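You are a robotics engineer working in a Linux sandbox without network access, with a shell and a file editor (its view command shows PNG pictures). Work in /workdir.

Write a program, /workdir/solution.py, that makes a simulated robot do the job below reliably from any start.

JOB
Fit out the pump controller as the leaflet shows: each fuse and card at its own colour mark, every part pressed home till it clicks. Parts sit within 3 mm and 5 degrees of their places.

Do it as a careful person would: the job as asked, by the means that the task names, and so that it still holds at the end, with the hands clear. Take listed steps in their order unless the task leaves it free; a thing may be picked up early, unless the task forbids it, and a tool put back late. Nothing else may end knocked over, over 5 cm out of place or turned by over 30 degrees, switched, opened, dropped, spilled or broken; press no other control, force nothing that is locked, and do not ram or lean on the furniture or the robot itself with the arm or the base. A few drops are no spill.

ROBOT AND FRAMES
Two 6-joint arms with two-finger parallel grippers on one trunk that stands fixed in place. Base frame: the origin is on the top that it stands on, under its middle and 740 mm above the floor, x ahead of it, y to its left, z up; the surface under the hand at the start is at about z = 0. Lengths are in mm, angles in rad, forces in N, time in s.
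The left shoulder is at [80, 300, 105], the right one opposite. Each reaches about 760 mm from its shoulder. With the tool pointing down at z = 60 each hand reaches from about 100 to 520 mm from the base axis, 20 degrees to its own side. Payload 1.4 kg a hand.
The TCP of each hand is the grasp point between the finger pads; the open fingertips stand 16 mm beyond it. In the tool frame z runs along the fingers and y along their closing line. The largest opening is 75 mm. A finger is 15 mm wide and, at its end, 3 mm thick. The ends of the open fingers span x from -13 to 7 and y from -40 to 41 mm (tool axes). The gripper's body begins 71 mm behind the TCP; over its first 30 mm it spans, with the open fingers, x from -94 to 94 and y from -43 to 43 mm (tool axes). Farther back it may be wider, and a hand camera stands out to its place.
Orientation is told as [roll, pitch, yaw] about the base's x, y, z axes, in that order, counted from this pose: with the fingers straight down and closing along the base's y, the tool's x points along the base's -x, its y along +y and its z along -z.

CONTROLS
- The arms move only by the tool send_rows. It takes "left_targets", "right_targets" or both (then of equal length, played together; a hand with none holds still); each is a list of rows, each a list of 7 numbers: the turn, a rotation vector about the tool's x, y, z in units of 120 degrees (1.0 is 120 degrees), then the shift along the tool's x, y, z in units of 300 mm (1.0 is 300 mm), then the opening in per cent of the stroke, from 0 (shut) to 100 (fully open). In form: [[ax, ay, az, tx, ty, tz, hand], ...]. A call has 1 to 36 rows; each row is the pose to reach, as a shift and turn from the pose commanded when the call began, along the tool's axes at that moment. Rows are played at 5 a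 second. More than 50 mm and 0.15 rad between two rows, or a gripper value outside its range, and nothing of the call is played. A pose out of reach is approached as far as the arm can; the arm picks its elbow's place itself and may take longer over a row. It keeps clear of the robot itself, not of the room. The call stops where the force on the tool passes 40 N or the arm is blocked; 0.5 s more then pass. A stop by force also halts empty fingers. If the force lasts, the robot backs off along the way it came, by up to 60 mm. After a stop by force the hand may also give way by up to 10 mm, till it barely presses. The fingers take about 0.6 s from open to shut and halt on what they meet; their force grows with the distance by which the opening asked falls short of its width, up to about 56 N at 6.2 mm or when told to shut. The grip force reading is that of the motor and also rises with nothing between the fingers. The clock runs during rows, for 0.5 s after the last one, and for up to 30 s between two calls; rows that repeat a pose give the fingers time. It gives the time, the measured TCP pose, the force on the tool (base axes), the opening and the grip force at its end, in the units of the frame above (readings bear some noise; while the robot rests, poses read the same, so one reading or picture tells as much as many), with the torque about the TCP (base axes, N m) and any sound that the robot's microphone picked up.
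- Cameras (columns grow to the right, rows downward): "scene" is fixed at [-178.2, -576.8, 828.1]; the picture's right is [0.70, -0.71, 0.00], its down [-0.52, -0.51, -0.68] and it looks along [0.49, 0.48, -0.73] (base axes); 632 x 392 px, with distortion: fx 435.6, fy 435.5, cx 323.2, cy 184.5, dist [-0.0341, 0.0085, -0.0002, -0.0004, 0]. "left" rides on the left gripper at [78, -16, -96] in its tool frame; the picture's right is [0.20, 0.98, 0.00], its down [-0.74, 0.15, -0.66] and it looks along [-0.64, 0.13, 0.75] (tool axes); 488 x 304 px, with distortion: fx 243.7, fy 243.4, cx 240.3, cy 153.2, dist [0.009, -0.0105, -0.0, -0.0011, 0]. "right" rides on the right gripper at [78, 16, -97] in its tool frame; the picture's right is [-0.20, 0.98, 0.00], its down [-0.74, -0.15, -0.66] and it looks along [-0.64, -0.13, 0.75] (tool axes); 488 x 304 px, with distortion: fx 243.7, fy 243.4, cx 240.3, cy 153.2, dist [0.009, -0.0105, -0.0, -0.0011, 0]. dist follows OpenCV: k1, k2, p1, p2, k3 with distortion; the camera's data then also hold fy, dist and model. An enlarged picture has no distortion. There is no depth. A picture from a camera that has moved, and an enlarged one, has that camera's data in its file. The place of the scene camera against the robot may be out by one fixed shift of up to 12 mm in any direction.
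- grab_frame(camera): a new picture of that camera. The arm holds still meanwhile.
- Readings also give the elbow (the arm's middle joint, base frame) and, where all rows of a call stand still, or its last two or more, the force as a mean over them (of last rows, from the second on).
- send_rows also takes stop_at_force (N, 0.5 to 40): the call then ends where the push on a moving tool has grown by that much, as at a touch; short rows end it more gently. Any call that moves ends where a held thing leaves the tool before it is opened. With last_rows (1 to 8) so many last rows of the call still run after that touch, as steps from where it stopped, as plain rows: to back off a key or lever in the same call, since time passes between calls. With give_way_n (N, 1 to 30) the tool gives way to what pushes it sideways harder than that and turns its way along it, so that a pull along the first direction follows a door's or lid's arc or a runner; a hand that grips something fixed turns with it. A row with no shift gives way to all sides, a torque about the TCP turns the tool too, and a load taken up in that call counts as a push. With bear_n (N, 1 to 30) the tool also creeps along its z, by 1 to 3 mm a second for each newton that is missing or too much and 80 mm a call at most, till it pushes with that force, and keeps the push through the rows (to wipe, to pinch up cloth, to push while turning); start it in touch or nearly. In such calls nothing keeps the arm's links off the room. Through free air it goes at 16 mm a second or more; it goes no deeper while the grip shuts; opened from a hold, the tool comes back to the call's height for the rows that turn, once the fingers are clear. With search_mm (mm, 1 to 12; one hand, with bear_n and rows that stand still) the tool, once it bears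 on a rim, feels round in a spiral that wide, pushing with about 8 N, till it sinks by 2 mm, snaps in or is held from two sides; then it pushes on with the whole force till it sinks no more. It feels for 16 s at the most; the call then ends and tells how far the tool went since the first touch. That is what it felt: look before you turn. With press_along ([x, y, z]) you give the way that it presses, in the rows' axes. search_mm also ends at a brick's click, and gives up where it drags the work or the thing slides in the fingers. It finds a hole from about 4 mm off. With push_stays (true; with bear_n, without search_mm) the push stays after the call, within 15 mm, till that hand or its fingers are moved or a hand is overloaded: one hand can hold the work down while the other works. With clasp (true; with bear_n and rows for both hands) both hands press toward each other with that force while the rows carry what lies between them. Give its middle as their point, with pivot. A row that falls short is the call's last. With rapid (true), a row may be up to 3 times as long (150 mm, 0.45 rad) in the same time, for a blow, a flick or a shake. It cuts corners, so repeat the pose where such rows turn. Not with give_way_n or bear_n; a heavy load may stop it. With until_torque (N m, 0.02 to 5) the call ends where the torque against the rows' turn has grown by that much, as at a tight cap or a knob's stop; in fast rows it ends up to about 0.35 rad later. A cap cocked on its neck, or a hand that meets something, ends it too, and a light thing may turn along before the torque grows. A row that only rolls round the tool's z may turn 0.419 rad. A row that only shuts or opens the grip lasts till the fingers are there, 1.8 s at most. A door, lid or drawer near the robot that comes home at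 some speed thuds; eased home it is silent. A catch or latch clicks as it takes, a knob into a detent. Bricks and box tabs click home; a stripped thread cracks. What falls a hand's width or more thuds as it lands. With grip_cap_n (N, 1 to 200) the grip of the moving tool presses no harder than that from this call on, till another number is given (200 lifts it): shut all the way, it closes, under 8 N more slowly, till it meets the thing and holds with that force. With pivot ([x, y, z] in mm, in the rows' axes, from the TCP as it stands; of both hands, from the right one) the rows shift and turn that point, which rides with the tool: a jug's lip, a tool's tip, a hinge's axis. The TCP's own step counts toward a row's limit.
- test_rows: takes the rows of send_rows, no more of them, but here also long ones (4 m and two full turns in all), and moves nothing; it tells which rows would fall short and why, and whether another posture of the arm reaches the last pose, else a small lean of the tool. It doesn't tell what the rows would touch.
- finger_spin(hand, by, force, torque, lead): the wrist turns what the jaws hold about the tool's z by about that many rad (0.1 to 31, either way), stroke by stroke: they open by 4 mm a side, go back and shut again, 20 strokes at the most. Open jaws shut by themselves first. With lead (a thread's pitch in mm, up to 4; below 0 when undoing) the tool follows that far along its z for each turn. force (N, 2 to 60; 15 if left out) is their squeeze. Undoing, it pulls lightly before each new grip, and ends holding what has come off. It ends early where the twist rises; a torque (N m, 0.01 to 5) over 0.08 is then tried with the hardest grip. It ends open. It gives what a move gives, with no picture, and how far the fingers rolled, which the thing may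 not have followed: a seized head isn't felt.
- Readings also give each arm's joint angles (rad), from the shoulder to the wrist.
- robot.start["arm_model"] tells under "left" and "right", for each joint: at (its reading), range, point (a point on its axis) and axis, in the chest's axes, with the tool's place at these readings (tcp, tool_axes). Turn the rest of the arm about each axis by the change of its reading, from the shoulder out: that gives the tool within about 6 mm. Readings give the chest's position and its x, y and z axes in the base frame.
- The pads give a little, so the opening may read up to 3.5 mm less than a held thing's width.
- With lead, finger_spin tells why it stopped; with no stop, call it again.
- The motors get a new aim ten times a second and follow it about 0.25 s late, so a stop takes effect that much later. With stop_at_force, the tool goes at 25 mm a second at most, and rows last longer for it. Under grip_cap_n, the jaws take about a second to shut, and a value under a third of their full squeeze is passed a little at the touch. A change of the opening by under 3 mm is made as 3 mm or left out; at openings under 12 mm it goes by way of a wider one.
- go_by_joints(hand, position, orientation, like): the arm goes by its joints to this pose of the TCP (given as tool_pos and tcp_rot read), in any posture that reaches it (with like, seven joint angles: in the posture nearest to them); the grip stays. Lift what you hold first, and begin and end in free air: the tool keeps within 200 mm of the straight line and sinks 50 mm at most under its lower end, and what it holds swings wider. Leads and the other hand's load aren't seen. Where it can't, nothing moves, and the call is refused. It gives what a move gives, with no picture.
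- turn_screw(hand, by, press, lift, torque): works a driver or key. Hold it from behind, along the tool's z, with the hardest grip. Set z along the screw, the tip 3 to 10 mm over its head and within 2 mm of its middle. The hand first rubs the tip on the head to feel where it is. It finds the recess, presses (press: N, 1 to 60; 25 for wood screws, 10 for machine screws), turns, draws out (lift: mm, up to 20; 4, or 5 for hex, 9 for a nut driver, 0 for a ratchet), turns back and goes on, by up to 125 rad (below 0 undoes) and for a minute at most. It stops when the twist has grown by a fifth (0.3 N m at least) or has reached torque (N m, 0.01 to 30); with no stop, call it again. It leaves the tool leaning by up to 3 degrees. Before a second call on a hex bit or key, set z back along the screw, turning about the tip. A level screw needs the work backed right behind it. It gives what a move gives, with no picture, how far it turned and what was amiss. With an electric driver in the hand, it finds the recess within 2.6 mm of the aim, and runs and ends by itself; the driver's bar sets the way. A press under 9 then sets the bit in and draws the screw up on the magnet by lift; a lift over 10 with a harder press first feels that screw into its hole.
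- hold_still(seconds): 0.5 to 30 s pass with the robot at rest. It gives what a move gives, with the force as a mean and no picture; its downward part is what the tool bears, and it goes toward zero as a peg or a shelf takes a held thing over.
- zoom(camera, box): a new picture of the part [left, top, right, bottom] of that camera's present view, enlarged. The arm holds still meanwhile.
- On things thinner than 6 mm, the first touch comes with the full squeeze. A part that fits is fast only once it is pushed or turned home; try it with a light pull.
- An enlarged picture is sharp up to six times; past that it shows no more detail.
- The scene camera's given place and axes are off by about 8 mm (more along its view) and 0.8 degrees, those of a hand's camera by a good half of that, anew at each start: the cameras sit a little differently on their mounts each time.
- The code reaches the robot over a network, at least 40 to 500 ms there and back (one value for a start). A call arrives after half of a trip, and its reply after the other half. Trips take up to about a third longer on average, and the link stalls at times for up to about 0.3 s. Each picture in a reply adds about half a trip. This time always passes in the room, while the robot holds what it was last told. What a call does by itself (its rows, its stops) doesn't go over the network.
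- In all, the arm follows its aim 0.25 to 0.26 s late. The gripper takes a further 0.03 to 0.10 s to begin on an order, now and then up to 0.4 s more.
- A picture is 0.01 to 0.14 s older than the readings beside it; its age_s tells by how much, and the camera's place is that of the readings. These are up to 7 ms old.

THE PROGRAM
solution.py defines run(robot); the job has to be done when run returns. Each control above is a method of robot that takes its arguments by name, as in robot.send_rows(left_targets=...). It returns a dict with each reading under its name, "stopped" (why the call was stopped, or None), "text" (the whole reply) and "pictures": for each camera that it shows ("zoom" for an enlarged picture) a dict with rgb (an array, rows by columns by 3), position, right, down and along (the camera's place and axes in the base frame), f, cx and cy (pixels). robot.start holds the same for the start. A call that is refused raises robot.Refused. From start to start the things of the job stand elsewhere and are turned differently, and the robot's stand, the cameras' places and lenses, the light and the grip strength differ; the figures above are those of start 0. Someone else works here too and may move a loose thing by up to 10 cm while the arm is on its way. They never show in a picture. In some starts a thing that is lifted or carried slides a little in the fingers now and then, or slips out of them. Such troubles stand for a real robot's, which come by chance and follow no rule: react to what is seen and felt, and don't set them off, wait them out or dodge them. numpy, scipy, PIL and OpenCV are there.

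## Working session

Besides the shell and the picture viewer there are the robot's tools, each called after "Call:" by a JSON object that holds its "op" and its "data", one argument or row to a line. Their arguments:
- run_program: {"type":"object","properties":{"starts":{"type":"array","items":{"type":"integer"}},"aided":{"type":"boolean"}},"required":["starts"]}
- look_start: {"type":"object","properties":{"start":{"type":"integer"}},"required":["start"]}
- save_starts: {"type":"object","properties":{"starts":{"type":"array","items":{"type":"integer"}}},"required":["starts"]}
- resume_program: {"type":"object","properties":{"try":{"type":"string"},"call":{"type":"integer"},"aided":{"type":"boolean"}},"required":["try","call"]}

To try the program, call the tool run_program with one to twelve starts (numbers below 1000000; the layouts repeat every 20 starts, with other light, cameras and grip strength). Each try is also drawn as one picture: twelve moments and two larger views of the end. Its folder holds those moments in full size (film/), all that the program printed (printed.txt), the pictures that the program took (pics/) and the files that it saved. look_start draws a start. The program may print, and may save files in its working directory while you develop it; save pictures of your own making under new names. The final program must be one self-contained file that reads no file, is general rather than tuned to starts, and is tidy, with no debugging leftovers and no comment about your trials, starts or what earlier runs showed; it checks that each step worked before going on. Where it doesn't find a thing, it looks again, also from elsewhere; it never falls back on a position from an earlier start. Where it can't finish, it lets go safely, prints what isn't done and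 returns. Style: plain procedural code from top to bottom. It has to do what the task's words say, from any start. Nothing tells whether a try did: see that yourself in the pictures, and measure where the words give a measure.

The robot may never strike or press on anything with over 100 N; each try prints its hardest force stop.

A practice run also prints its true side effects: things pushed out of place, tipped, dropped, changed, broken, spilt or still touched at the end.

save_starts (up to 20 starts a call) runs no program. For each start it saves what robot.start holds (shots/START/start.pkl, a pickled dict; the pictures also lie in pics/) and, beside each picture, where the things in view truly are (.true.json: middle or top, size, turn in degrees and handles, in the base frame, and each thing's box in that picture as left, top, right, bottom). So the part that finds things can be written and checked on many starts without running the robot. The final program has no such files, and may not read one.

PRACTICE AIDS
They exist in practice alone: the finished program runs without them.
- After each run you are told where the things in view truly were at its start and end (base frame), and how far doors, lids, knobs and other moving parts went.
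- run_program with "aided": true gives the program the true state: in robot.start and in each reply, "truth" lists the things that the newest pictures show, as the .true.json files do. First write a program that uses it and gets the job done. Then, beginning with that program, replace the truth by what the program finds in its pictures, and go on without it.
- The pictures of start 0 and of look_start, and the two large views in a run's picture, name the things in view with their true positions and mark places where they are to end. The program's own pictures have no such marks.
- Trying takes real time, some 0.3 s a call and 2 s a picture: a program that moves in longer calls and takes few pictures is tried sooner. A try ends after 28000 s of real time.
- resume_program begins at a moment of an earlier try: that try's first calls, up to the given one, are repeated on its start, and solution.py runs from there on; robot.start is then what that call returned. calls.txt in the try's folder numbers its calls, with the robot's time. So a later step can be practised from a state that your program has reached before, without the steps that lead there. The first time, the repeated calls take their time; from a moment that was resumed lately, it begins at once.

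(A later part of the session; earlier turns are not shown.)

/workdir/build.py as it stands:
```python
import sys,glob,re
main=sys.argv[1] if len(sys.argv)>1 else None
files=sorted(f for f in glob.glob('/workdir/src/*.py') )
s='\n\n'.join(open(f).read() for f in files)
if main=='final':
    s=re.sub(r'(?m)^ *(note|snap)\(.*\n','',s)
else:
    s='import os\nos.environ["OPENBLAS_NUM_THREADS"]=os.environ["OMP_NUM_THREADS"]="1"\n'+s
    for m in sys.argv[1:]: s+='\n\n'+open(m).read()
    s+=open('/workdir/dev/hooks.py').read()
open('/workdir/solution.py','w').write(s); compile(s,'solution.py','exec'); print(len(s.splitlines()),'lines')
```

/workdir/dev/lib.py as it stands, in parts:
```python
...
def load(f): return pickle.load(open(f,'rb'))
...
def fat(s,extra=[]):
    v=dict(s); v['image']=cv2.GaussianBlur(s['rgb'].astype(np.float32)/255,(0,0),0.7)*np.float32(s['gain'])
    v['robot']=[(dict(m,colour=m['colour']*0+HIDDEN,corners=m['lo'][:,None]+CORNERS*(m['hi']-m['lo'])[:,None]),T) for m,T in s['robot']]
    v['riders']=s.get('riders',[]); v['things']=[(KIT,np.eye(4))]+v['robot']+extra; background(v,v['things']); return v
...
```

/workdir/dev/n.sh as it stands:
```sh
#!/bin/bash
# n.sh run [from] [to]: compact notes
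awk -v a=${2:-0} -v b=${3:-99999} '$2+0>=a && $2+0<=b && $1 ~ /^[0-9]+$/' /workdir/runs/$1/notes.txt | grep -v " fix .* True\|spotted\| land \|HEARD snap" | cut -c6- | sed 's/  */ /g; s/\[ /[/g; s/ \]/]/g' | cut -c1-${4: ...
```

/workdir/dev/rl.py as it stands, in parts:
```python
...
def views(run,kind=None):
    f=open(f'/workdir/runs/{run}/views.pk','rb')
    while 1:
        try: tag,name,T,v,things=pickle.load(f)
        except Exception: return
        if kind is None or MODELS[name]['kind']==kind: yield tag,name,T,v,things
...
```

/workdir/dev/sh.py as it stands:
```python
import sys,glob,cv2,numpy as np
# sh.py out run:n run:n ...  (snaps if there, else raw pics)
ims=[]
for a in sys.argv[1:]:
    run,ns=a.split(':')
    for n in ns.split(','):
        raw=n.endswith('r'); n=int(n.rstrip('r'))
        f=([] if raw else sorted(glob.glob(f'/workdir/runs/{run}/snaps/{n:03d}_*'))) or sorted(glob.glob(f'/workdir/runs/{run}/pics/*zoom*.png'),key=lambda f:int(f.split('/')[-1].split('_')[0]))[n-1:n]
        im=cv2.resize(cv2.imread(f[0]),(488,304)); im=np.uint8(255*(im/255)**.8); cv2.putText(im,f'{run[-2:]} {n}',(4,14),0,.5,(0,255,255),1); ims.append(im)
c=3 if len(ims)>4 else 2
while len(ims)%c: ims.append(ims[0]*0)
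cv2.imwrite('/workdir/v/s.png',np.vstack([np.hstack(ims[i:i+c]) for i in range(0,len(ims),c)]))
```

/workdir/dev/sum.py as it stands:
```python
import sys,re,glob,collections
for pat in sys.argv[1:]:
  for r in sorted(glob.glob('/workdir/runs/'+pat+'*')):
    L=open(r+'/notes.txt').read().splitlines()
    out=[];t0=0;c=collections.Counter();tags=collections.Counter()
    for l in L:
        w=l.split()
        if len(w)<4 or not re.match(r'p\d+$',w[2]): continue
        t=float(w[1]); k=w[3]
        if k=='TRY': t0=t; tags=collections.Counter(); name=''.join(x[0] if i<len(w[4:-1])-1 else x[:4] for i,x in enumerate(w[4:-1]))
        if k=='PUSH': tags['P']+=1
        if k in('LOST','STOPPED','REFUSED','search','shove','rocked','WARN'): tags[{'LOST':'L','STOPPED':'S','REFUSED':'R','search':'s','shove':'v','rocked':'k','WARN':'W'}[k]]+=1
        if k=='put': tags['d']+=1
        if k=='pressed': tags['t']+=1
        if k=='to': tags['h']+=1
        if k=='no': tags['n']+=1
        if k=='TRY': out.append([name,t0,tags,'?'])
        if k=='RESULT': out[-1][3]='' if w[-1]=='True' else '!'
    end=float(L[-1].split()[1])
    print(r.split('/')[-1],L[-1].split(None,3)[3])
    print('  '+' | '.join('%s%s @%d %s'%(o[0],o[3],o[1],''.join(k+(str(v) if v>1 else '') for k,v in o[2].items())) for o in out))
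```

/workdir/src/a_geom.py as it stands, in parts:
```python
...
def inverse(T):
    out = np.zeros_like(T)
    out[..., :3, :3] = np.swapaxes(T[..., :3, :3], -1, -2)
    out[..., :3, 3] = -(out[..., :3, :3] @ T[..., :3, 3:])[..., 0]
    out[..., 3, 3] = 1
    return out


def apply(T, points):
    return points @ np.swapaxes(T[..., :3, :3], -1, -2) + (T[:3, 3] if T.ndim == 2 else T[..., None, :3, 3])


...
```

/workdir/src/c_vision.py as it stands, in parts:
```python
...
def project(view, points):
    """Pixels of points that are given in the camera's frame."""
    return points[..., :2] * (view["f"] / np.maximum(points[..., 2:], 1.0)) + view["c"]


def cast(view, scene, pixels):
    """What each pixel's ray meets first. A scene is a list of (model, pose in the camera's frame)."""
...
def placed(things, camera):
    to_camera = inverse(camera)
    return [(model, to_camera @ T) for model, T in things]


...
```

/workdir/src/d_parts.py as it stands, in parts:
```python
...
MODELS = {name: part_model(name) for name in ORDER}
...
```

Call:
{"op": "run_program", "data": {
  "starts": [70,77,76,100,105,108],
  "aided": true
}}

```text
start 70: the program ran to its end; ended at 396 s after 227 calls; force stops 0; side effects: none; picture: runs/027_start70/film.png
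truly, at the start (base frame, mm): converter module middle [470.0, 377.0, 18.0], turned 155.0 degrees; wireless module middle [228.0, 367.0, 16.0], turned 91.0 degrees; processor module middle [530.0, 303.0, 17.0], turned 7.0 degrees; finned cooler middle [144.0, 361.0, 11.0], turned 111.0 degrees; yellow blade fuse middle [353.0, -195.0, 11.0], turned -134.0 degrees; blue blade fuse middle [371.0, -440.0, 3.0], turned -140.0 degrees; terminal plug middle [286.0, -208.0, 15.0], turned 158.0 degrees; terminal plug middle [279.0, -437.0, 7.0], turned 2.0 degrees; terminal plug middle [200.0, -427.0, 7.0], turned 77.0 degrees; terminal plug middle [183.0, -362.0, 7.0], turned -67.0 degrees; cube relay middle [466.0, -77.0, 21.0], turned 102.0 degrees; cube relay middle [395.0, -248.0, 29.0], turned -90.0 degrees; cube relay middle [507.0, -272.0, 21.0], turned 175.0 degrees; cube relay middle [459.0, -273.0, 21.0], turned -112.0 degrees; red output card middle [312.0, 231.0, 18.0], turned -69.0 degrees; white sensor card middle [191.0, 202.0, 9.0], turned 30.0 degrees
truly, at the end (base frame, mm): converter module middle [470.0, 377.0, 18.0], turned 155.0 degrees; wireless module middle [228.0, 367.0, 16.0], turned 91.0 degrees; processor module middle [280.0, 98.0, 33.0], turned -90.0 degrees; finned cooler middle [280.0, 96.0, 46.0], turned -90.0 degrees; red blade fuse middle [228.0, -332.0, 11.0], turned 57.0 degrees; yellow blade fuse middle [353.0, -195.0, 11.0], turned -134.0 degrees; blue blade fuse middle [371.0, -440.0, 3.0], turned -140.0 degrees; green blade fuse middle [304.0, -316.0, 11.0], turned -74.0 degrees; terminal plug middle [286.0, -208.0, 15.0], turned 158.0 degrees; terminal plug middle [279.0, -437.0, 7.0], turned 2.0 degrees; terminal plug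 middle [200.0, -427.0, 7.0], turned 77.0 degrees; cube relay middle [466.0, -77.0, 21.0], turned 113.0 degrees; cube relay middle [384.0, -14.0, 42.0], turned -90.0 degrees; cube relay middle [507.0, -272.0, 21.0], turned 175.0 degrees; cube relay middle [459.0, -273.0, 21.0], turned -118.0 degrees; red output card middle [312.0, 231.0, 18.0], turned -69.0 degrees
Not fitted: wireless, converter, red fuse, yellow fuse, blue fuse, green fuse, plug, plug, plug, plug, relay, relay, relay, red card, white card, yellow card

start 77: the program ran to its end; ended at 882 s after 497 calls; force stops 0; side effects: none; picture: runs/027_start77/film.png
truly, at the start (base frame, mm): converter module middle [390.0, 359.0, 10.0], turned 38.0 degrees; processor module middle [535.0, 214.0, 17.0], turned 32.0 degrees; finned cooler middle [318.0, 327.0, 19.0], turned -148.0 degrees; red blade fuse middle [293.0, -327.0, 11.0], turned -152.0 degrees; yellow blade fuse middle [325.0, -242.0, 20.0], turned -90.0 degrees; blue blade fuse middle [294.0, -474.0, 3.0], turned -171.0 degrees; green blade fuse middle [325.0, -298.0, 20.0], turned -90.0 degrees; terminal plug middle [179.0, -235.0, 7.0], turned 23.0 degrees; terminal plug middle [158.0, -274.0, 7.0], turned 117.0 degrees; terminal plug middle [164.0, -332.0, 7.0], turned 121.0 degrees; terminal plug middle [375.0, -454.0, 7.0], turned -59.0 degrees; cube relay middle [478.0, -253.0, 21.0], turned -139.0 degrees; cube relay middle [395.0, -298.0, 29.0], turned -90.0 degrees; cube relay middle [510.0, -299.0, 21.0], turned -177.0 degrees; cube relay middle [447.0, -329.0, 21.0], turned -145.0 degrees; red output card middle [281.0, 155.0, 19.0], turned 11.0 degrees
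truly, at the end (base frame, mm): converter module middle [390.0, 359.0, 10.0], turned 38.0 degrees; wireless module middle [280.0, -18.0, 32.0], turned -90.0 degrees; processor module middle [535.0, 214.0, 17.0], turned 32.0 degrees; finned cooler middle [318.0, 327.0, 19.0], turned -148.0 degrees; red blade fuse middle [293.0, -327.0, 11.0], turned -152.0 degrees; yellow blade fuse middle [325.0, -242.0, 20.0], turned -90.0 degrees; blue blade fuse middle [294.0, -474.0, 3.0], turned -171.0 degrees; green blade fuse middle [325.0, -298.0, 20.0], turned -90.0 degrees; terminal plug middle [278.0, -172.0, 35.0], turned -90.0 degrees; terminal plug middle [278.0, -136.0, 35.0], turned -90.0 degrees; terminal plug middle [278.0, -64.0, 35.0], turned -90.0 degrees; terminal plug middle [278.0, -100.0, 35.0], turned -90.0 degrees; cube relay middle [478.0, -253.0, 21.0], turned -140.0 degrees; cube relay middle [395.0, -298.0, 29.0], turned -90.0 degrees; cube relay middle [510.0, -299.0, 21.0], turned -177.0 degrees; cube relay middle [447.0, -329.0, 21.0], turned -146.0 degrees
Not fitted: converter, processor, cooler, red fuse, yellow fuse, blue fuse, green fuse, relay, relay, relay, relay, red card, white card, yellow card

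start 76: the program ran to its end; ended at 593 s after 308 calls; force stops 0; side effects: none; picture: runs/027_start76/film.png
truly, at the start (base frame, mm): converter module middle [493.0, 308.0, 18.0], turned 59.0 degrees; wireless module middle [279.0, 333.0, 11.0], turned -98.0 degrees; processor module middle [480.0, 193.0, 17.0], turned -39.0 degrees; finned cooler middle [206.0, 345.0, 9.0], turned -120.0 degrees; red blade fuse middle [235.0, -385.0, 11.0], turned 73.0 degrees; yellow blade fuse middle [344.0, -235.0, 11.0], turned 116.0 degrees; blue blade fuse middle [308.0, -495.0, 3.0], turned 177.0 degrees; green blade fuse middle [226.0, -300.0, 11.0], turned 83.0 degrees; terminal plug middle [160.0, -191.0, 7.0], turned -120.0 degrees; terminal plug middle [232.0, -347.0, 15.0], turned -87.0 degrees; terminal plug middle [260.0, -445.0, 8.0], turned -33.0 degrees; cube relay middle [503.0, -157.0, 21.0], turned -149.0 degrees; cube relay middle [404.0, -325.0, 29.0], turned 48.0 degrees; cube relay middle [476.0, -310.0, 21.0], turned -102.0 degrees; cube relay middle [395.0, -408.0, 29.0], turned -90.0 degrees; red output card middle [295.0, 148.0, 12.0], turned 86.0 degrees
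truly, at the end (base frame, mm): converter module middle [384.0, -20.0, 34.0], turned -90.0 degrees; wireless module middle [279.0, 333.0, 11.0], turned -98.0 degrees; processor module middle [280.0, 48.0, 33.0], turned -90.0 degrees; red blade fuse middle [235.0, -385.0, 11.0], turned 73.0 degrees; yellow blade fuse middle [344.0, -235.0, 11.0], turned 116.0 degrees; blue blade fuse middle [332.0, -136.0, 33.0], turned -90.0 degrees; green blade fuse middle [226.0, -300.0, 11.0], turned 83.0 degrees; terminal plug middle [160.0, -191.0, 7.0], turned -120.0 degrees; terminal plug middle [232.0, -347.0, 15.0], turned -87.0 degrees; terminal plug middle [260.0, -445.0, 8.0], turned -32.0 degrees; terminal plug middle [184.0, -436.0, 7.0], turned 173.0 degrees; cube relay middle [503.0, -157.0, 21.0], turned -150.0 degrees; cube relay middle [404.0, -325.0, 29.0], turned 48.0 degrees; cube relay middle [476.0, -310.0, 21.0], turned -117.0 degrees; cube relay middle [395.0, -408.0, 29.0], turned -90.0 degrees; red output card middle [295.0, 148.0, 12.0], turned 86.0 degrees
Not fitted: wireless, red fuse, yellow fuse, green fuse, plug, plug, plug, plug, relay, relay, relay, relay, red card, white card, yellow card

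start 100: the program ran to its end; ended at 563 s after 295 calls; force stops 0; side effects: none; picture: runs/027_start100/film.png
truly, at the start (base frame, mm): converter module middle [414.0, 306.0, 18.0], turned -90.0 degrees; wireless module middle [191.0, 338.0, 8.0], turned -109.0 degrees; processor module middle [478.0, 197.0, 17.0], turned 114.0 degrees; finned cooler middle [264.0, 321.0, 19.0], turned -26.0 degrees; red blade fuse middle [302.0, -351.0, 11.0], turned 149.0 degrees; yellow blade fuse middle [328.0, -273.0, 11.0], turned -149.0 degrees; blue blade fuse middle [340.0, -499.0, 3.0], turned 14.0 degrees; green blade fuse middle [231.0, -302.0, 11.0], turned -62.0 degrees; terminal plug middle [173.0, -206.0, 7.0], turned -61.0 degrees; terminal plug middle [192.0, -439.0, 7.0], turned -166.0 degrees; terminal plug middle [232.0, -476.0, 7.0], turned 9.0 degrees; terminal plug middle [239.0, -390.0, 15.0], turned 2.0 degrees; cube relay middle [462.0, -44.0, 21.0], turned -114.0 degrees; cube relay middle [467.0, -291.0, 21.0], turned 122.0 degrees; cube relay middle [369.0, -270.0, 21.0], turned -110.0 degrees; cube relay middle [395.0, -408.0, 29.0], turned -90.0 degrees
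truly, at the end (base frame, mm): converter module middle [414.0, 306.0, 18.0], turned -90.0 degrees; wireless module middle [280.0, -18.0, 32.0], turned -90.0 degrees; processor module middle [478.0, 197.0, 17.0], turned 114.0 degrees; finned cooler middle [264.0, 321.0, 19.0], turned -26.0 degrees; red blade fuse middle [302.0, -351.0, 11.0], turned 149.0 degrees; yellow blade fuse middle [328.0, -273.0, 11.0], turned -149.0 degrees; blue blade fuse middle [340.0, -499.0, 3.0], turned 14.0 degrees; green blade fuse middle [231.0, -302.0, 11.0], turned -62.0 degrees; terminal plug middle [173.0, -206.0, 7.0], turned -61.0 degrees; terminal plug middle [192.0, -439.0, 7.0], turned -166.0 degrees; terminal plug middle [232.0, -476.0, 7.0], turned 9.0 degrees; terminal plug middle [239.0, -390.0, 15.0], turned 2.0 degrees; cube relay middle [462.0, -44.0, 21.0], turned -116.0 degrees; cube relay middle [467.0, -291.0, 21.0], turned 121.0 degrees; cube relay middle [384.0, -64.0, 42.0], turned -89.0 degrees; cube relay middle [384.0, -100.0, 42.0], turned -89.0 degrees
Not fitted: converter, processor, cooler, red fuse, yellow fuse, blue fuse, green fuse, plug, plug, plug, plug, relay, relay, red card, white card, yellow card

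start 105: the program ran to its end; ended at 584 s after 315 calls; force stops 0; side effects: none; picture: runs/027_start105/film.png
truly, at the start (base frame, mm): converter module middle [468.0, 350.0, 19.0], turned -139.0 degrees; wireless module middle [176.0, 302.0, 8.0], turned -122.0 degrees; processor module middle [437.0, 230.0, 17.0], turned -91.0 degrees; finned cooler middle [213.0, 395.0, 14.0], turned -99.0 degrees; red blade fuse middle [319.0, -277.0, 11.0], turned 81.0 degrees; yellow blade fuse middle [365.0, -209.0, 11.0], turned -120.0 degrees; green blade fuse middle [280.0, -240.0, 11.0], turned 170.0 degrees; terminal plug middle [165.0, -215.0, 7.0], turned 129.0 degrees; terminal plug middle [198.0, -231.0, 11.0], turned -176.0 degrees; terminal plug middle [219.0, -297.0, 15.0], turned 169.0 degrees; cube relay middle [502.0, -77.0, 21.0], turned 154.0 degrees; cube relay middle [449.0, -297.0, 21.0], turned 126.0 degrees; cube relay middle [459.0, -230.0, 21.0], turned -164.0 degrees; cube relay middle [395.0, -358.0, 29.0], turned -90.0 degrees; red output card middle [331.0, 222.0, 32.0], turned -90.0 degrees; white sensor card middle [257.0, 264.0, 17.0], turned 174.0 degrees
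truly, at the end (base frame, mm): converter module middle [468.0, 350.0, 19.0], turned -139.0 degrees; wireless module middle [280.0, 32.0, 32.0], turned -90.0 degrees; processor module middle [437.0, 230.0, 17.0], turned -91.0 degrees; finned cooler middle [213.0, 395.0, 14.0], turned -99.0 degrees; red blade fuse middle [319.0, -277.0, 11.0], turned 81.0 degrees; yellow blade fuse middle [365.0, -209.0, 11.0], turned -120.0 degrees; blue blade fuse middle [298.0, -476.0, 3.0], turned -134.0 degrees; green blade fuse middle [280.0, -240.0, 11.0], turned 170.0 degrees; terminal plug middle [165.0, -215.0, 7.0], turned 129.0 degrees; terminal plug middle [213.0, -436.0, 7.0], turned -35.0 degrees; terminal plug middle [196.0, -227.0, 7.0], turned -179.0 degrees; terminal plug middle [219.0, -297.0, 15.0], turned 169.0 degrees; cube relay middle [384.0, -50.0, 42.0], turned -90.0 degrees; cube relay middle [449.0, -297.0, 21.0], turned 128.0 degrees; cube relay middle [459.0, -230.0, 21.0], turned -165.0 degrees; cube relay middle [384.0, -14.0, 42.0], turned -90.0 degrees
Not fitted: converter, processor, cooler, red fuse, yellow fuse, blue fuse, green fuse, plug, plug, plug, plug, relay, relay, red card, white card, yellow card

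start 108: the program ran to its end; ended at 512 s after 292 calls; force stops 0; side effects: none; picture: runs/027_start108/film.png
truly, at the start (base frame, mm): converter module middle [479.0, 263.0, 18.0], turned -74.0 degrees; wireless module middle [205.0, 289.0, 11.0], turned 24.0 degrees; processor module middle [483.0, 210.0, 17.0], turned -177.0 degrees; finned cooler middle [321.0, 272.0, 20.0], turned -90.0 degrees; red blade fuse middle [343.0, -411.0, 11.0], turned -89.0 degrees; yellow blade fuse middle [345.0, -244.0, 11.0], turned -36.0 degrees; blue blade fuse middle [379.0, -504.0, 3.0], turned 48.0 degrees; green blade fuse middle [235.0, -363.0, 11.0], turned 119.0 degrees; terminal plug middle [301.0, -238.0, 15.0], turned 28.0 degrees; terminal plug middle [179.0, -402.0, 7.0], turned -103.0 degrees; terminal plug middle [174.0, -357.0, 7.0], turned 103.0 degrees; terminal plug middle [172.0, -306.0, 7.0], turned 124.0 degrees; cube relay middle [456.0, -71.0, 21.0], turned -178.0 degrees; cube relay middle [395.0, -298.0, 29.0], turned -90.0 degrees; cube relay middle [444.0, -328.0, 21.0], turned -132.0 degrees; cube relay middle [452.0, -278.0, 21.0], turned 173.0 degrees
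truly, at the end (base frame, mm): converter module middle [479.0, 263.0, 18.0], turned -74.0 degrees; wireless module middle [280.0, -18.0, 32.0], turned -90.0 degrees; processor module middle [483.0, 210.0, 17.0], turned -177.0 degrees; red blade fuse middle [343.0, -411.0, 11.0], turned -89.0 degrees; yellow blade fuse middle [345.0, -244.0, 11.0], turned -36.0 degrees; blue blade fuse middle [379.0, -504.0, 3.0], turned 48.0 degrees; green blade fuse middle [235.0, -363.0, 11.0], turned 119.0 degrees; terminal plug middle [301.0, -238.0, 15.0], turned 28.0 degrees; terminal plug middle [179.0, -402.0, 7.0], turned -103.0 degrees; terminal plug middle [174.0, -357.0, 7.0], turned 103.0 degrees; terminal plug middle [172.0, -306.0, 7.0], turned 124.0 degrees; cube relay middle [456.0, -71.0, 21.0], turned -178.0 degrees; cube relay middle [384.0, -64.0, 42.0], turned -90.0 degrees; cube relay middle [444.0, -328.0, 21.0], turned -133.0 degrees; cube relay middle [452.0, -278.0, 21.0], turned 173.0 degrees; red output card middle [327.0, 221.0, 17.0], turned -175.0 degrees
Not fitted: converter, processor, cooler, red fuse, yellow fuse, blue fuse, green fuse, plug, plug, plug, plug, relay, relay, relay, red card, white card
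```

```bash
cd /workdir && python dev/sum.py 027 && python build.py && cp -r src dev/src_bak5
```

```text
027_start100 cpu 87.24 wall 875.17 MB 345.55
  wire? @167  | wire @216 sh2P | rela @359 h2P | rela @498 P
027_start105 cpu 90.02 wall 888.39 MB 355.14
  wire @156 h2P | rela @307 P | rela! @373 SL | rela @408 shP2
027_start108 cpu 94.75 wall 859.05 MB 354.86
  wire? @145  | wire? @190  | wire? @203  | wire @217 h2P | rela @330 P | ycard @393 P2
027_start70 cpu 78.93 wall 667.83 MB 348.30
  proc @140 P | cool? @235 v | cool @259 P | rela @319 P
027_start76 cpu 99.72 wall 936.84 MB 347.41
  proc? @155  | proc @206 sP | cool @308 P | conv @380 P | bfuse @460 h2P
027_start77 cpu 129.58 wall 1381.94 MB 341.45
  wire @146 sh2P | plug @335 h3P | plug @482 hP | plug? @569 sv | plug @625 sh2P | plug @761 h2P
2697 lines
```

```bash
cd /workdir && dev/n.sh 027_start108 130 225 200 | grep -v "aimed\|stage" | head -50; dev/n.sh 027_start105 370 440 200 | grep -v "aimed\|stage" | head -40
```

```text
 145.0 p41 TRY wireless 1
 177.2 p42 study wireless [-125.22 338.57 11.72] [-0.01 -0.41 0.91] [2436.79 1567.65 643.35] 1.67 0.60 1.67
 184.4 p43 study wireless [-125.13 338.61 11.43] [-0. -0.42 0.91] [2095.72 1431.01 501.8] 1.39 0.58 1.11
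 184.4 p43 plan wireless 6.08 ('left', 'x', 0.57, 1.7)
 190.1 p44 before pick 0.00 0.00 [-0. -0. -0. 0. -0. -0.]
 190.1 p44 TRY wireless 2
 193.0 p45 study wireless [-125.18 338.52 11.77] [-0.01 -0.42 0.91] [2389.7 1511.01 1431.44] 1.55 0.66 1.55
 197.4 p46 study wireless [-125.07 338.57 11.61] [-0. -0.43 0.9] [2269.95 1565.46 846.72] 1.30 0.65 1.05
 197.4 p46 plan wireless 6.46 ('left', 'x', 0.52, 2.1)
 203.8 p47 before pick 0.00 0.00 [0. 0. -0. 0. -0. -0.]
 203.8 p47 TRY wireless 3
 206.4 p48 study wireless [-125.2 338.55 11.73] [-0. -0.42 0.91] [2381.12 1828.89 1528.78] 1.55 0.61 1.55
 211.1 p49 study wireless [-125.08 338.59 11.62] [0. -0.43 0.9] [2260.62 1570.31 1174.05] 1.30 0.62 1.05
 211.1 p49 plan wireless 7.96 ('left', 'x', 0.52, 2.1)
 217.7 p50 before pick 0.00 0.00 [0. -0. 0. 0. -0. -0.]
 217.7 p50 TRY wireless 4
 220.4 p51 study wireless [-125.19 338.54 11.7] [-0.01 -0.42 0.91] [2404.94 1883.47 1523.36] 1.59 0.65 1.59
 225.0 p52 study wireless [-125.07 338.58 11.61] [-0. -0.43 0.9] [2274. 1571.2 1199.52] 1.32 0.64 1.06
 225.0 p52 plan wireless 8.00 ('left', 'x', 0.28, 2.3) ('right', 'y', 0.3, 1.8) ('left', 'x', 0.57, 1.7)
 370.1 p71 PUSH relay 0 True 0.02 [0.13 -0.57 0.21 0.43 -0.35 0.02] (0, 0)
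 373.2 p72 seated? relay 0.48 1.57 [0.5 -0.38 0.18 -0.05 0.12 -0.38]
 373.2 p72 RESULT relay True
 373.2 p72 TRY relay 1
 376.4 p73 study relay [171.72 -77.37 20.17] [-0. -1. -0.01] [4288.58 3983.69 3958.37] 2.62 0.73 2.62
 386.8 p74 study relay [171.6 -77.19 19.82] [0. -1. -0.02] [4577.33 4284.53 4257.67] 2.71 0.67 2.80
 386.8 p74 plan relay 2.70 ('left', 'x', 0.94, 0.8) ('right', 'x', 0.9, 0.6)
 392.1 p75 before pick 0.63 2.46 [0.35 0.38 -0.27 -1.68 0.52 -1.02]
 392.1 p75 pick left 5 3.73 [0.26 -0.41 -0.87] [163.45 -61.95 29.11]
 399.1 p75 crept [-0.05 -1.19 0.68]
 400.3 p75 shut 24.90 25.50
 402.2 p76 in hand 0.66 0.81 281 [0.08 -0.09 0.38 0.98 0.03 1.85] 0.00
 402.2 p76 plan relay 1.89 ('left', 'x', 0.94, 0.0) ('right', 'x', 0.9, 0.6)
 406.8 p76 STOPPED stopped in row 11 (left hand): the held thing left the tool; the commanded pose is now the measured one
 406.8 p76 HEARD thud
 406.8 p76 LOST relay [-147.18 -4.42 126.83]
 408.0 p76 RESULT relay False
 408.0 p76 TRY relay 2
 408.0 p76 search relay 135 [-138.3 -19.98 126.16]
```

```bash
cd /workdir && cat src/k_survey.py
```

```text
# ---------------------------------------------------------------- finding where the parts lie

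MAP_CELL = 3.0
MAP_POINTS = np.stack(np.meshgrid(*map(np.arange, *BENCH, [MAP_CELL] * 2), [13.0], indexing="ij"), -1)[:, :, 0]
MAP_POINTS[(np.abs(MAP_POINTS[..., :2]) < (85, 145)).all(2), 2] += 16
TELLING = {"wireless": "purple", "converter": "metal", "processor": "card", "cooler": "brass", "plug": "green", "relay": "black",
           **{colour + " fuse": colour for colour in FUSE_COLOURS}, **{colour + " card": "card" for colour in CARD_COLOURS}}
LOOKALIKES = {"converter": "relay", "green fuse": "plug", "processor": "white card"}


def sharpness(view, points):
    """Pixels per mm at points on the bench; 0 where the view does not show them."""
    local = apply(inverse(view["camera"]), points)
    distance = np.linalg.norm(local, axis=-1)
    shown = cv2.remap(view["open"], np.float32(project(view, local) / 2 - 0.25).reshape(len(points), -1, 2), None, cv2.INTER_NEAREST)
    return shown.reshape(distance.shape) * (local[..., 2] > 40) * view["f"] / distance * (view["camera"][2, 3] / distance)


def colour_maps(views, colours):
    """Maps of the bench: for each colour, how well it fits what the known things do not explain; and where edges are unexplained."""
    total, weight = 0, 0.1
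    for view in views:
        worth = np.minimum(sharpness(view, MAP_POINTS), 1.5)[..., None] ** 3
        votes = np.maximum(evidence(view, [list(COLOURS).index(colour) for colour in colours]), 0)
        pixels = project(view, apply(inverse(view["camera"]), MAP_POINTS)) / 2 - 0.25
        total, weight = total + worth * np.dstack([sample(layer, pixels) for layer in (*cv2.split(votes), view["busy"])]), weight + worth
    return dict(zip(colours + ["edges"], np.moveaxis(total / weight, -1, 0)))


def likely_places(job, layer, name, count):
    size = np.sort(MODELS[name]["size"])[1]
    bench = ((MAP_POINTS[..., 0] < 210) | (np.abs(MAP_POINTS[..., 1]) > 250)) & (MAP_POINTS[..., 0] > -295)
    heat = cv2.GaussianBlur(layer * bench, (0, 0), size / 3 / MAP_CELL)
    for arm in job["arms"].values():
        heat[(np.abs(MAP_POINTS - apply(job["stand"], arm["foot"][:3, 3])) < (52, 112, 99)).all(2)] = 0
    places = []
    while len(places) < count and heat.max() > 0.08:
        places.append(MAP_POINTS.reshape(-1, 3)[heat.argmax()])
        heat[np.linalg.norm(MAP_POINTS - places[-1], axis=2) < size * 0.8 + 4] = 0
    return places


def best_views(views, place, count):
    round_it = place + 7 * np.array(list(itertools.product(range(-2, 3), range(-2, 3), [0])))
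    worth = np.array([scales.mean() * np.mean(scales > 0) ** 3 for scales in (sharpness(view, round_it) for view in views)])
    return [views[i] for i in np.argsort(-worth)[:count] if worth[i] > 0.5 * worth.max()]


def explain(view, model, T):
    """Count a part among the known things of a view."""
    local = inverse(view["camera"]) @ T
    flat = project(view, apply(local, model["skin"])) / 2 - 0.25
    if apply(local, model["middle"])[2] > 40:
        mask = np.zeros(view["known"].shape, np.uint8)
        cv2.fillConvexPoly(mask, cv2.convexHull(np.int32(flat + 0.5)), 1)
        tone = view["tone"][mask > 0]
        view["known"][mask > 0] = np.max([view["known"][mask > 0]] + [likelihood(tone, colour) for colour in np.unique(model["colour"])], 0)
        view["busy"][cv2.dilate(mask, np.ones((7, 7))) > 0] = 0
        view["things"] = view["things"] + [(model, T)]


def convincing(fit):
    return fit["colour"] > 0.55 and fit["support"] > 0.28 or fit["colour"] > -0.35 and fit["support"] > 0.46


def spot_some(job, views, missing, by_edges):
    """Give these parts the best places that the views show; the plainest go first."""
    names = [part["name"] for part in missing]
    maps = colour_maps(views, sorted({TELLING[name] for name in names}))
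    guesses = []
    for name in dict.fromkeys(names):
        places = likely_places(job, maps["edges"], name, len(names) + 4) if by_edges else []
        places += likely_places(job, maps[TELLING[name]], name, sum(TELLING[other] == TELLING[name] for other in names) + 3 - by_edges)
        guesses += [dict(name=name, place=place) for place in places]
        guesses += [dict(name=name, place=np.array(top), holder=True) for kind, top, _ in HOLDERS if kind == MODELS[name]["kind"]]
    refuted = [(part["name"], place) for part in missing for place in part["refuted"]]
    guesses = leads = [dict(guess, worth=np.inf, promise=0, stale=True) for guess in guesses
                       if not any(name == guess["name"] and np.linalg.norm((place - guess["place"])[:2]) < 12 for name, place in refuted)]
    while guesses:
        guess = max(guesses, key=lambda each: each["worth"])
        model = MODELS[guess["name"]]
        if guess["stale"]:
            shown = best_views(views, guess["place"], 2)
            fits = shown and ([refine(shown, model, shift(guess["place"]))] if "holder" in guess else identify(shown, guess["name"], guess["place"], 4))
            fits = [fit for fit in fits if fit["colour"] > 0.3 or convincing(fit)]
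            guess.update(fits[0] if fits else dict(worth=0), stale=False)
            guess["promise"] = max(guess["promise"], guess["worth"])
            continue
        if guess["worth"] < 100:
            break
        note("spotted", guess["name"], apply(guess["T"], model["middle"]), guess["T"][2, :3], guess["worth"], guess["colour"], guess["support"])
        next(part for part in missing if part["name"] == guess["name"] and part["T"] is None)["T"] = guess["T"]
        for view in views:
            explain(view, model, guess["T"])
        wanted = [part["name"] for part in missing if part["T"] is None]
        guesses = [each for each in guesses if each is not guess and each["name"] in wanted]
        for each in guesses:
            reach = np.linalg.norm(model["size"]) + np.linalg.norm(MODELS[each["name"]]["size"])
            each["stale"] |= np.linalg.norm(each["place"] - guess["place"]) < reach / 2
    for part in missing:
        part["leads"] = [guess["place"] for guess in sorted(leads, key=lambda each: -each["promise"])
                         if guess["name"] == part["name"] and (guess["promise"] > 30 or "holder" not in guess)]


def spot_parts(job, views):
    """Find the parts that have no place. The converter is as grey as the bench, so it is sought among what the others leave."""
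    for last in (False, True):
        missing = [part for part in job["parts"] if part["T"] is None and (last or part["name"] != "converter")]
        if missing and views:
            spot_some(job, views, missing, last)


def settle(part, T, eye):
    """Take a measured pose as the part's; one that is nearly in a holder or nearly on the kit is taken to be just so."""
    model, points = part["model"], apply(T, part["model"]["skin"])
    held = [shift(top) @ twin for kind, top, _ in HOLDERS for twin in model["twins"] if kind == model["kind"]]
    rests = abs(np.sort(points[:, 2] - ground(points))[2]) < 2.5
    part["T"] = next((each for each in held if max(np.divide(gap(T, each), (1.2, 2))) < 1), lowered(model, T, eye) if rests else T)
    part["place"] = apply(part["T"], model["middle"])


def study(job, part, place):
    """Look at a place closely, from several sides, till the part's pose is plain. False if the part is not there."""
    model, views, taken = part["model"], [], []
    known = [] if part["T"] is None else [part["T"]]
    rivals = [] if known else [other for other in job["parts"] if other["T"] is not None and not other["home"]
                               and np.linalg.norm(apply(other["T"], other["model"]["middle"]) - place) < 14]
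    while len(views) < 4:
        view = close_look(job, part, place, taken, rivals)
        if view is None:
            break
        views.append(view)
        fits = weigh(views, part["name"], place, known)
        note("study", part["name"], apply(fits[0]["T"], model["middle"]), fits[0]["T"][2, :3], np.array([fit["worth"] for fit in fits[:3]]), fits[0]["colour"], fits[0]["support"], fits[0]["newest"]["colour"])
        snap("study", view, model, fits[0]["T"])
        if fits[0]["colour"] < 0.1 and fits[0]["support"] < 0.36 or len(views) > 1 and not convincing(fits[0]):
            break
        known, place = [fit["T"] for fit in fits[:4]], apply(fits[0]["T"], model["middle"])
        if len(views) > 1 and (len(fits) == 1 or fits[0]["worth"] - fits[1]["worth"] > min(150, 0.15 * fits[0]["worth"])):
            break
    part["T"] = None
    if not views or not convincing(fits[0]):
        part["refuted"].append(place)
        return False
    T = max((fits[0]["T"] @ twin for twin in model["twins"]), key=lambda each: each[:3, 0] @ (3, 2, 1))
    if fits[0]["newest"]["colour"] < 0.2 and fits[0]["newest"]["support"] < 0.4:
        return False
    for other in job["parts"]:
        alike = other["model"]["kind"] == model["kind"] and other["name"] != part["name"] and not other["home"]
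        if alike or any(other is rival for rival in rivals):
            fit = refine(views, other["model"], T) if alike else identify(views, other["name"], place)[0]
            if fit["worth"] > refine(views, model, T)["worth"] * 1.03:
                note("it is", other["name"])
                part["refuted"].append(place)
                part["leads"] += [] if other["T"] is None else [apply(other["T"], other["model"]["middle"])]
                other["T"] = fit["T"]
                return False
    if part["name"] in LOOKALIKES and identify(views, LOOKALIKES[part["name"]], place)[0]["worth"] > refine(views, model, T)["worth"] * 1.03:
        note("it is a", LOOKALIKES[part["name"]])
        part["refuted"].append(place)
        return False
    for rival in rivals:
        rival.update(T=None, place=None)
    settle(part, T, views[0]["camera"][:3, 3])
    return True


def find_part(job, part):
    """Make sure of a part's pose: where it was last seen, then round that place, then all over the bench."""
    part["refuted"] = []
    if part["T"] is not None:
        part["place"] = apply(part["T"], part["model"]["middle"])
    for reach in (0, 135, 2000):
        if reach == 2000 or reach and part["place"] is not None:
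            note("search", part["name"], reach, part["place"])
            spots = bench_spots()
            spot_parts(job, sweep(job, spots if reach == 2000 else spots[np.linalg.norm((spots - part["place"])[:, :2], axis=1) < reach], 2))
        if part["T"] is not None and study(job, part, apply(part["T"], part["model"]["middle"])):
            return True
        if reach or part["place"] is None:
            leads = [place for place in part["leads"] if all(np.linalg.norm(place - other) > 12 for other in part["refuted"])]
            part["leads"] = []
            if any(study(job, part, place) for place in leads[:3]):
                return True
    return False
```

```bash
cd /workdir && python dev/sh.py 027_start108:44,44r,47,50 && dev/n.sh 027_start100 160 220 200 | grep -v "aimed\|stage" | head; dev/n.sh 027_start76 150 210 200 | grep -v "aimed\|stage" | head -20
```

```text
 167.5 p42 TRY wireless 1
 200.3 p43 study wireless [-139.35 387.64 8.71] [-0.02 0. 1.] [930.18 251.51 249.26] 0.42 0.43 0.42
 205.0 p44 study wireless [-139.24 387.61 8.43] [0. -0.01 1.] [1250.75 648.73 380.45] 0.65 0.46 0.88
 205.0 p44 plan wireless 7.31 ('left', 'x', 0.57, 1.5) ('right', 'y', 0.38, 1.5) ('left', 'x', 0.57, 1.8)
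 216.7 p45 before pick 0.06 -1.57 [-3.48 -0.32 1.21 1.73 9.8 6.39]
 216.7 p45 TRY wireless 2
 219.7 p46 study wireless [-129.82 366.58 18.93] [-1. 0.05 -0.08] [-307.6 -380.3 -619.43] -0.99 0.15 -0.99
 219.7 p46 search wireless 135 [-139.27 387.69 8.06]
 155.7 p41 TRY processor 1
 189.2 p42 study processor [149.36 243.06 17.37] [-0. 0.03 1.] [6856.99 5072.98 3989.11] 2.44 0.52 2.44
 195.9 p43 study processor [149.5 243.03 17.39] [0. 0.02 1.] [6310.34 4775.45 2592.55] 2.36 0.51 2.29
 195.9 p43 plan processor 3.86 ('left', 'x', 0.53, 2.4)
 206.7 p44 before pick 0.09 -1.75 [12.49 3.65 15.62 -14.96 -3.05 9.54]
 206.7 p44 TRY processor 2
```

View /workdir/v/s.png

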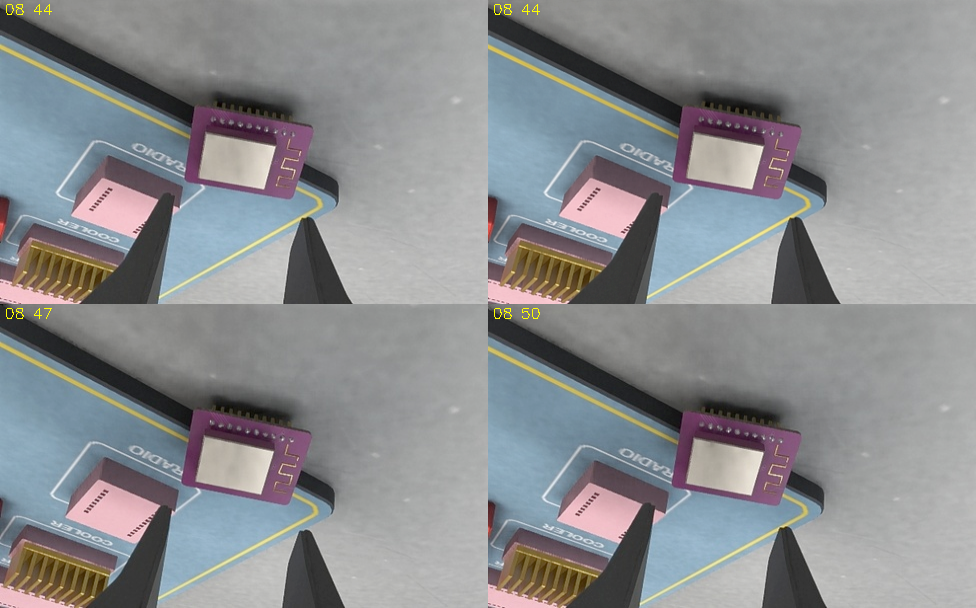

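```bash
cd /workdir && sed -n 1,150p src/c_vision.py; cat dev/lib.py
```

```text
# ---------------------------------------------------------------- drawing the models into a view

CORNERS = np.array(list(itertools.product((0, 1), repeat=3)))
EDGES = np.array([(a, b) for a in range(8) for b in range(a) if np.abs(CORNERS[a] - CORNERS[b]).sum() == 1])


def solid(rows):
    lo = np.array([row[1] for row in rows], float)
    hi = np.array([row[2] for row in rows], float)
    corners = lo[:, None] + CORNERS * (hi - lo)[:, None]
    hard = (hi - lo).min(1) > 0.2
    ends = corners[:, EDGES].reshape(-1, 2, 3)
    owner = np.repeat(np.arange(len(rows)), 12)
    thin = (hi - lo).argmin(1)[owner]
    keep = hard[owner] | (np.tile(CORNERS[EDGES].min(1), (len(rows), 1))[np.arange(len(owner)), thin] == 1)
    return dict(lo=lo, hi=hi, corners=corners, hard=hard, ends=ends[keep], owner=owner[keep],
                colour=np.array([list(COLOURS).index(row[0]) for row in rows]),
                middle=(lo.min(0) + hi.max(0)) / 2, size=hi.max(0) - lo.min(0))


def project(view, points):
    """Pixels of points that are given in the camera's frame."""
    return points[..., :2] * (view["f"] / np.maximum(points[..., 2:], 1.0)) + view["c"]


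def cast(view, scene, pixels):
    """What each pixel's ray meets first. A scene is a list of (model, pose in the camera's frame)."""
    n = len(pixels)
    rays = np.c_[(pixels - view["c"]) / view["f"], np.ones(n)]
    hit = dict(depth=np.full(n, 1e5), thing=np.full(n, -1), box=np.zeros(n, int), colour=np.full(n, TABLE),
               normal=np.zeros((n, 3)), face=np.zeros(n, int))
    if n == 0:
        return hit
    first, last = pixels.min(0), pixels.max(0)
    for index, (model, T) in enumerate(scene):
        corners = apply(T, model["corners"])
        flat = project(view, corners)
        low, high = flat.min(1), flat.max(1)
        behind = corners[..., 2].min(1) < 1
        low[behind], high[behind] = -1e5, 1e5
        boxes = np.flatnonzero((corners[..., 2].max(1) > 1) & (low <= last).all(1) & (high >= first).all(1))
        if len(boxes) == 0:
            continue
        u, v = pixels[:, :1], pixels[:, 1:]
        ray, box = np.nonzero((u >= low[boxes, 0]) & (u <= high[boxes, 0]) & (v >= low[boxes, 1]) & (v <= high[boxes, 1]))
        box = boxes[box]
        origin = -T[:3, :3].T @ T[:3, 3]
        slope = (1 / (rays @ T[:3, :3] + 1e-12))[ray]
        a, b = (model["lo"] - origin)[box] * slope, (model["hi"] - origin)[box] * slope
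        enter, leave = np.minimum(a, b), np.maximum(a, b)
        depth = np.maximum(np.maximum(enter[:, 0], enter[:, 1]), enter[:, 2])
        out = np.minimum(np.minimum(leave[:, 0], leave[:, 1]), leave[:, 2])
        good = np.flatnonzero((depth < out) & (depth > 0) & (depth < hit["depth"][ray]))
        good = good[np.argsort(-depth[good])]
        r, axis = ray[good], enter[good].argmax(1)
        sign = -np.sign(slope[good, axis])
        hit["depth"][r], hit["thing"][r], hit["box"][r] = depth[good], index, box[good]
        hit["colour"][r], hit["face"][r] = model["colour"][box[good]], 2 * axis + (sign > 0)
        hit["normal"][r] = T[:3, :3].T[axis] * sign[:, None]
    return hit


def shaded(view, hit):
    """The colour that a ray's surface is expected to have."""
    up = np.where(hit["thing"] < 0, 1.0, hit["normal"] @ view["up"])
    return ALBEDO[hit["colour"]] * (0.62 + 0.38 * np.maximum(up, -0.3))[:, None]


def outline(view, scene, index, spacing):
    """Points on the visible edges of one thing, with the colours that are expected on either side."""
    model, T = scene[index]
    ends = apply(T, model["ends"])
    a, b = ends[:, 0], ends[:, 1]
    height, width = view["rgb"].shape[:2]
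    t0, t1 = np.zeros(len(a)), np.ones(len(a))
    for side in ((view["f"], 0, view["c"][0] - 3), (-view["f"], 0, width - 4 - view["c"][0]),
                 (0, view["f"], view["c"][1] - 3), (0, -view["f"], height - 4 - view["c"][1])):
        da, db = a @ side, b @ side
        cut = da / (da - db + 1e-9)
        t0 = np.where(da < 0, np.maximum(t0, np.where(db < 0, 2, cut)), t0)
        t1 = np.where(db < 0, np.minimum(t1, cut), t1)
    a, b = a + (b - a) * t0[:, None], a + (b - a) * t1[:, None]
    run = project(view, b) - project(view, a)
    length = np.where(t1 > t0, np.linalg.norm(run, axis=1), 0)
    count = np.where(length > 3, np.maximum(length // spacing, 1), 0).astype(int)
    edge = np.repeat(np.arange(len(a)), count)
    part = (np.arange(len(edge)) - (np.cumsum(count) - count)[edge] + 0.5) / count[edge]
    part = part * a[edge, 2] / (part * a[edge, 2] + (1 - part) * b[edge, 2])
    points = a[edge] + (b - a)[edge] * part[:, None]
    pixels, across = project(view, points), unit(run)[edge][:, ::-1] * (1, -1)
    hit = cast(view, scene, np.r_[pixels - across * 1.2, pixels + across * 1.2])
    n = len(edge)
    own = ((hit["thing"] == index) & (hit["box"] == np.tile(model["owner"][edge], 2))).reshape(2, n)
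    offset = (hit["depth"].reshape(2, n) - points[:, 2]) / (points[:, 2] / view["f"])
    colour, normal = hit["colour"].reshape(2, n), hit["normal"].reshape(2, n, 3)
    crease = (normal[0] * normal[1]).sum(1) < 0.9
    keep = (own & (np.abs(offset) < 6)).any(0) & (offset > -6).all(0) & ((colour[0] != colour[1]) | crease)
    keep &= (colour != HIDDEN).all(0)
    expected = np.diff(shaded(view, hit).reshape(2, n, 3), axis=0)[0] * ~FICKLE[colour].any(0)[:, None]
    return dict(points=apply(inverse(T), points[keep]), pixels=pixels[keep], across=across[keep], change=expected[keep])


def sample(image, pixels):
    flat = pixels.reshape(len(pixels), -1, 2).astype(np.float32)
    return cv2.remap(image, flat, None, cv2.INTER_LINEAR, borderMode=cv2.BORDER_REPLICATE).reshape(*pixels.shape[:-1], -1)


def match_edges(view, line, reach):
    """For each outline point: how far across it the picture shows the edge, and how clearly."""
    steps = np.arange(-reach - 2, reach + 3)
    along = line["across"][:, ::-1] * (1, -1)
    grid = (line["pixels"][:, None, None] + steps[:, None, None] * line["across"][:, None, None]
            + np.array([-1.5, 0, 1.5])[:, None] * along[:, None, None])
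    profile = sample(view["image"], grid).mean(2)
    change = (profile[:, 2:] - profile[:, :-2]) / (profile[:, 2:] + profile[:, :-2] + 0.5).mean(2, keepdims=True) ** 0.5
    size = np.linalg.norm(change, axis=2)
    expected = line["change"]
    sure = np.clip(np.linalg.norm(expected, axis=1) / 0.3 - 0.4, 0, 1)[:, None]
    agree = (unit(change) * unit(expected)[:, None]).sum(2)
    peak = (size[:, 1:-1] >= size[:, :-2]) & (size[:, 1:-1] > size[:, 2:])
    clear = (size / (size + 0.06) * (1 - sure * np.clip(0.8 - agree, 0, 1)))[:, 1:-1] * peak
    best = (clear * np.exp(-0.5 * (steps[2:-2] / (0.5 + reach)) ** 2)).argmax(1)
    rows = np.arange(len(best))
    left, mid, right = size[rows, best], size[rows, best + 1], size[rows, best + 2]
    fine = np.clip(0.5 * (right - left) / np.maximum(2 * mid - left - right, 1e-6), -0.5, 0.5)
    return steps[2:-2][best] + fine, clear[rows, best]


def edge_rows(view, T, line, pivot):
    """How the outline's points move across it as the thing turns about a pivot and shifts, in its own axes."""
    points = apply(T, line["points"])
    pull = np.c_[line["across"], -(line["across"] * points[:, :2]).sum(1) / points[:, 2]] * (view["f"] / points[:, 2:])
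    pull = pull @ T[:3, :3]
    return np.c_[np.cross(line["points"] - pivot, pull), pull]


def nudge(T, step, pivot):
    return T @ shift(step[3:]) @ about(pivot, step[:3])


def departure(anchor, T, pivot):
    moved = inverse(anchor) @ T
    return np.r_[turn_vector(moved), apply(moved, pivot) - pivot]


def robust_step(rows, offsets, weights, reach, prior, drift):
    """The step that best explains the matched edges, weighed against a prior information matrix."""
    step = np.zeros(6)
    for scale in (reach, reach / 2 + 0.2, reach / 3 + 0.3, reach / 4 + 0.3):
        w = weights / (1 + ((offsets - rows @ step) / scale) ** 2) ** 2
import sys,glob,os
os.environ["OPENBLAS_NUM_THREADS"]="1"
sys.path.insert(0,'/workdir/dev')
from base import sheet
for f in sorted(glob.glob('/workdir/src/*.py')): exec(compile(open(f).read(),f,'exec'))
if 'run' not in dir(): run=None
exec(open('/workdir/dev/hooks.py').read())
def load(f): return pickle.load(open(f,'rb'))
def calls(run):
    f=open(f'/workdir/runs/{run}/log.pk','rb'); out=[]
    try:
        while True: out.append(pickle.load(f))
    except (EOFError,pickle.UnpicklingError): return out
def fat(s,extra=[]):
    v=dict(s); v['image']=cv2.GaussianBlur(s['rgb'].astype(np.float32)/255,(0,0),0.7)*np.float32(s['gain'])
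    v['robot']=[(dict(m,colour=m['colour']*0+HIDDEN,corners=m['lo'][:,None]+CORNERS*(m['hi']-m['lo'])[:,None]),T) for m,T in s['robot']]
    v['riders']=s.get('riders',[]); v['things']=[(KIT,np.eye(4))]+v['robot']+extra; background(v,v['things']); return v
def draw(view,things,S=1,others=[]):
    im=cv2.resize(view['rgb'],None,fx=S,fy=S,interpolation=cv2.INTER_CUBIC); sc=placed(list(things)+list(others),view['camera'])
    for i in range(len(things)):
        for u,v in outline(view,sc,i,2)['pixels']: cv2.circle(im,(int((u+.5)*S),int((v+.5)*S)),0,(255,255,0) if i%2==0 else (255,0,255))
    return im
def myname(n):
    for k in MODELS:
        if all(w in n for w in k.split()): return k
def crop(view,model,T,size=240,overlay=True,pad=1.15):
    loc=inverse(view['camera'])@T; c=apply(loc,model['middle']); u=project(view,c); r=np.linalg.norm(model['size'])/2*view['f']/np.linalg.norm(c)*pad
    k=size/(2*r); M=np.array([[k,0,size/2-k*u[0]],[0,k,size/2-k*u[1]]])
    im=cv2.warpAffine(view['rgb'],M,(size,size),flags=cv2.INTER_CUBIC)
    im=np.uint8(255*np.clip(im/255*1.15,0,1)**0.8)
    if overlay:
        for p in outline(view,[(model,loc)],0,max(2,5/k))['pixels']:
            a=M@np.r_[p,1]; cv2.circle(im,(int(a[0]+.5),int(a[1]+.5)),0,(255,255,0))
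    return im
def sweep_of(run,k=0,known=None):
    S,Ts,arms,stand=load(f'/workdir/runs/{run}/sweep{k}.pk')
    Ts=Ts if known is None else known
    for a in arms.values(): a['part']=None; a.setdefault('misses',0); a.setdefault('stand',stand)
    job=dict(arms=arms,stand=stand,chance=np.random.default_rng(1),parts=[dict(name=name, model=MODELS[name], T=T, place=None, home=False, tries=0, doubts=0, failures=[], leads=[], refuted=[]) for name,T in zip(ORDER,Ts)])
    return job,[fat(dict(s,rgb=cv2.imdecode(s['rgb'],1)),other_parts(job)) for s in S]
def sub(f,a,b,n=1):
    s=open('/workdir/src/'+f).read(); assert s.count(a)>=1,(f,a); open('/workdir/src/'+f,'w').write(s.replace(a,b,n))
def quiet(keep=lambda a:False):
    old=globals()['note']
    globals()['note']=lambda *a: old(*a) if keep(a) else None
def job_of(run):
    lay=load(f'/workdir/runs/{run}/lay2.pk'); S,Ts,arms,stand=load(f'/workdir/runs/{run}/sweep0.pk')
    for a in arms.values(): a['part']=None; a.setdefault('misses',0); a.setdefault('stand',stand)
    job=dict(arms=arms,stand=stand,chance=np.random.default_rng(1),parts=[dict(name=name, model=MODELS[name], T=T, place=None, home=False, tries=0, doubts=0, failures=[], leads=[], refuted=[]) for name,T in zip(ORDER,lay)])
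    for p in job['parts']:
        if p['T'] is not None: settle(p,p['T'],apply(p['T'],p['model']['middle'])+200*EZ)
    return job
def topview(job,c,span=60,size=240):
    cam=pose(DOWN@turn(np.pi/2*EZ)@np.eye(3),(c[0],c[1],5000)); v=dict(f=5000*size/2/span,c=np.full(2,size/2),rgb=np.zeros((size,size,3)),up=cam[2,:3])
    things=[(KIT,np.eye(4))]+[(LINK_MASKS[0],base_pose(a,a['state'])) for a in job['arms'].values()]+other_parts(job)
    hit=cast(v,placed(things,cam),pixel_grid(v,1)); return np.uint8(255*np.clip(shaded(v,hit)*(0.8+(5000-np.minimum(hit['depth'],5000))[:,None]/60),0,1)).reshape(size,size,3)[...,::-1].copy()
```

```bash
cd /workdir/dev && cat > m1.py <<'EOF'
exec(open('lib.py').read())
f=open('/workdir/runs/027_start108/views.pk','rb')
try:
  while True:
    tag,name,T,s,things=pickle.load(f)
    if s['n'] in (44,47):
        s['rgb']=cv2.imdecode(s['rgb'],1); v=fat(s)
        sc=placed(v['things'],v['camera'])
        hit=cast(v,sc,project(v,apply(inverse(v['camera'])@T,MODELS[name]['skin'])))
        print(s['n'],np.unique(hit['thing'],return_counts=True),np.unique(hit['box']),hit['depth'].mean())
        for i in np.unique(hit['thing']):
            m,P=v['things'][i]; print(m['lo'],m['hi'],apply(inverse(P),v['camera'][:3,3]), apply(inverse(P),T[:3,3]))
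except EOFError: pass
EOF
python m1.py
```

```text
44 (array([4]), array([222])) [0] 13.72197597024651
[[-48. -52. -50.]] [[312.  52.  50.]] [-16.4  -60.06 -20.  ] [-147.27   33.53   -2.99]
47 (array([4]), array([222])) [0] 15.50703349150743
[[-48. -52. -50.]] [[312.  52.  50.]] [-16.72 -61.28 -21.28] [-147.48   34.65   -0.64]
```

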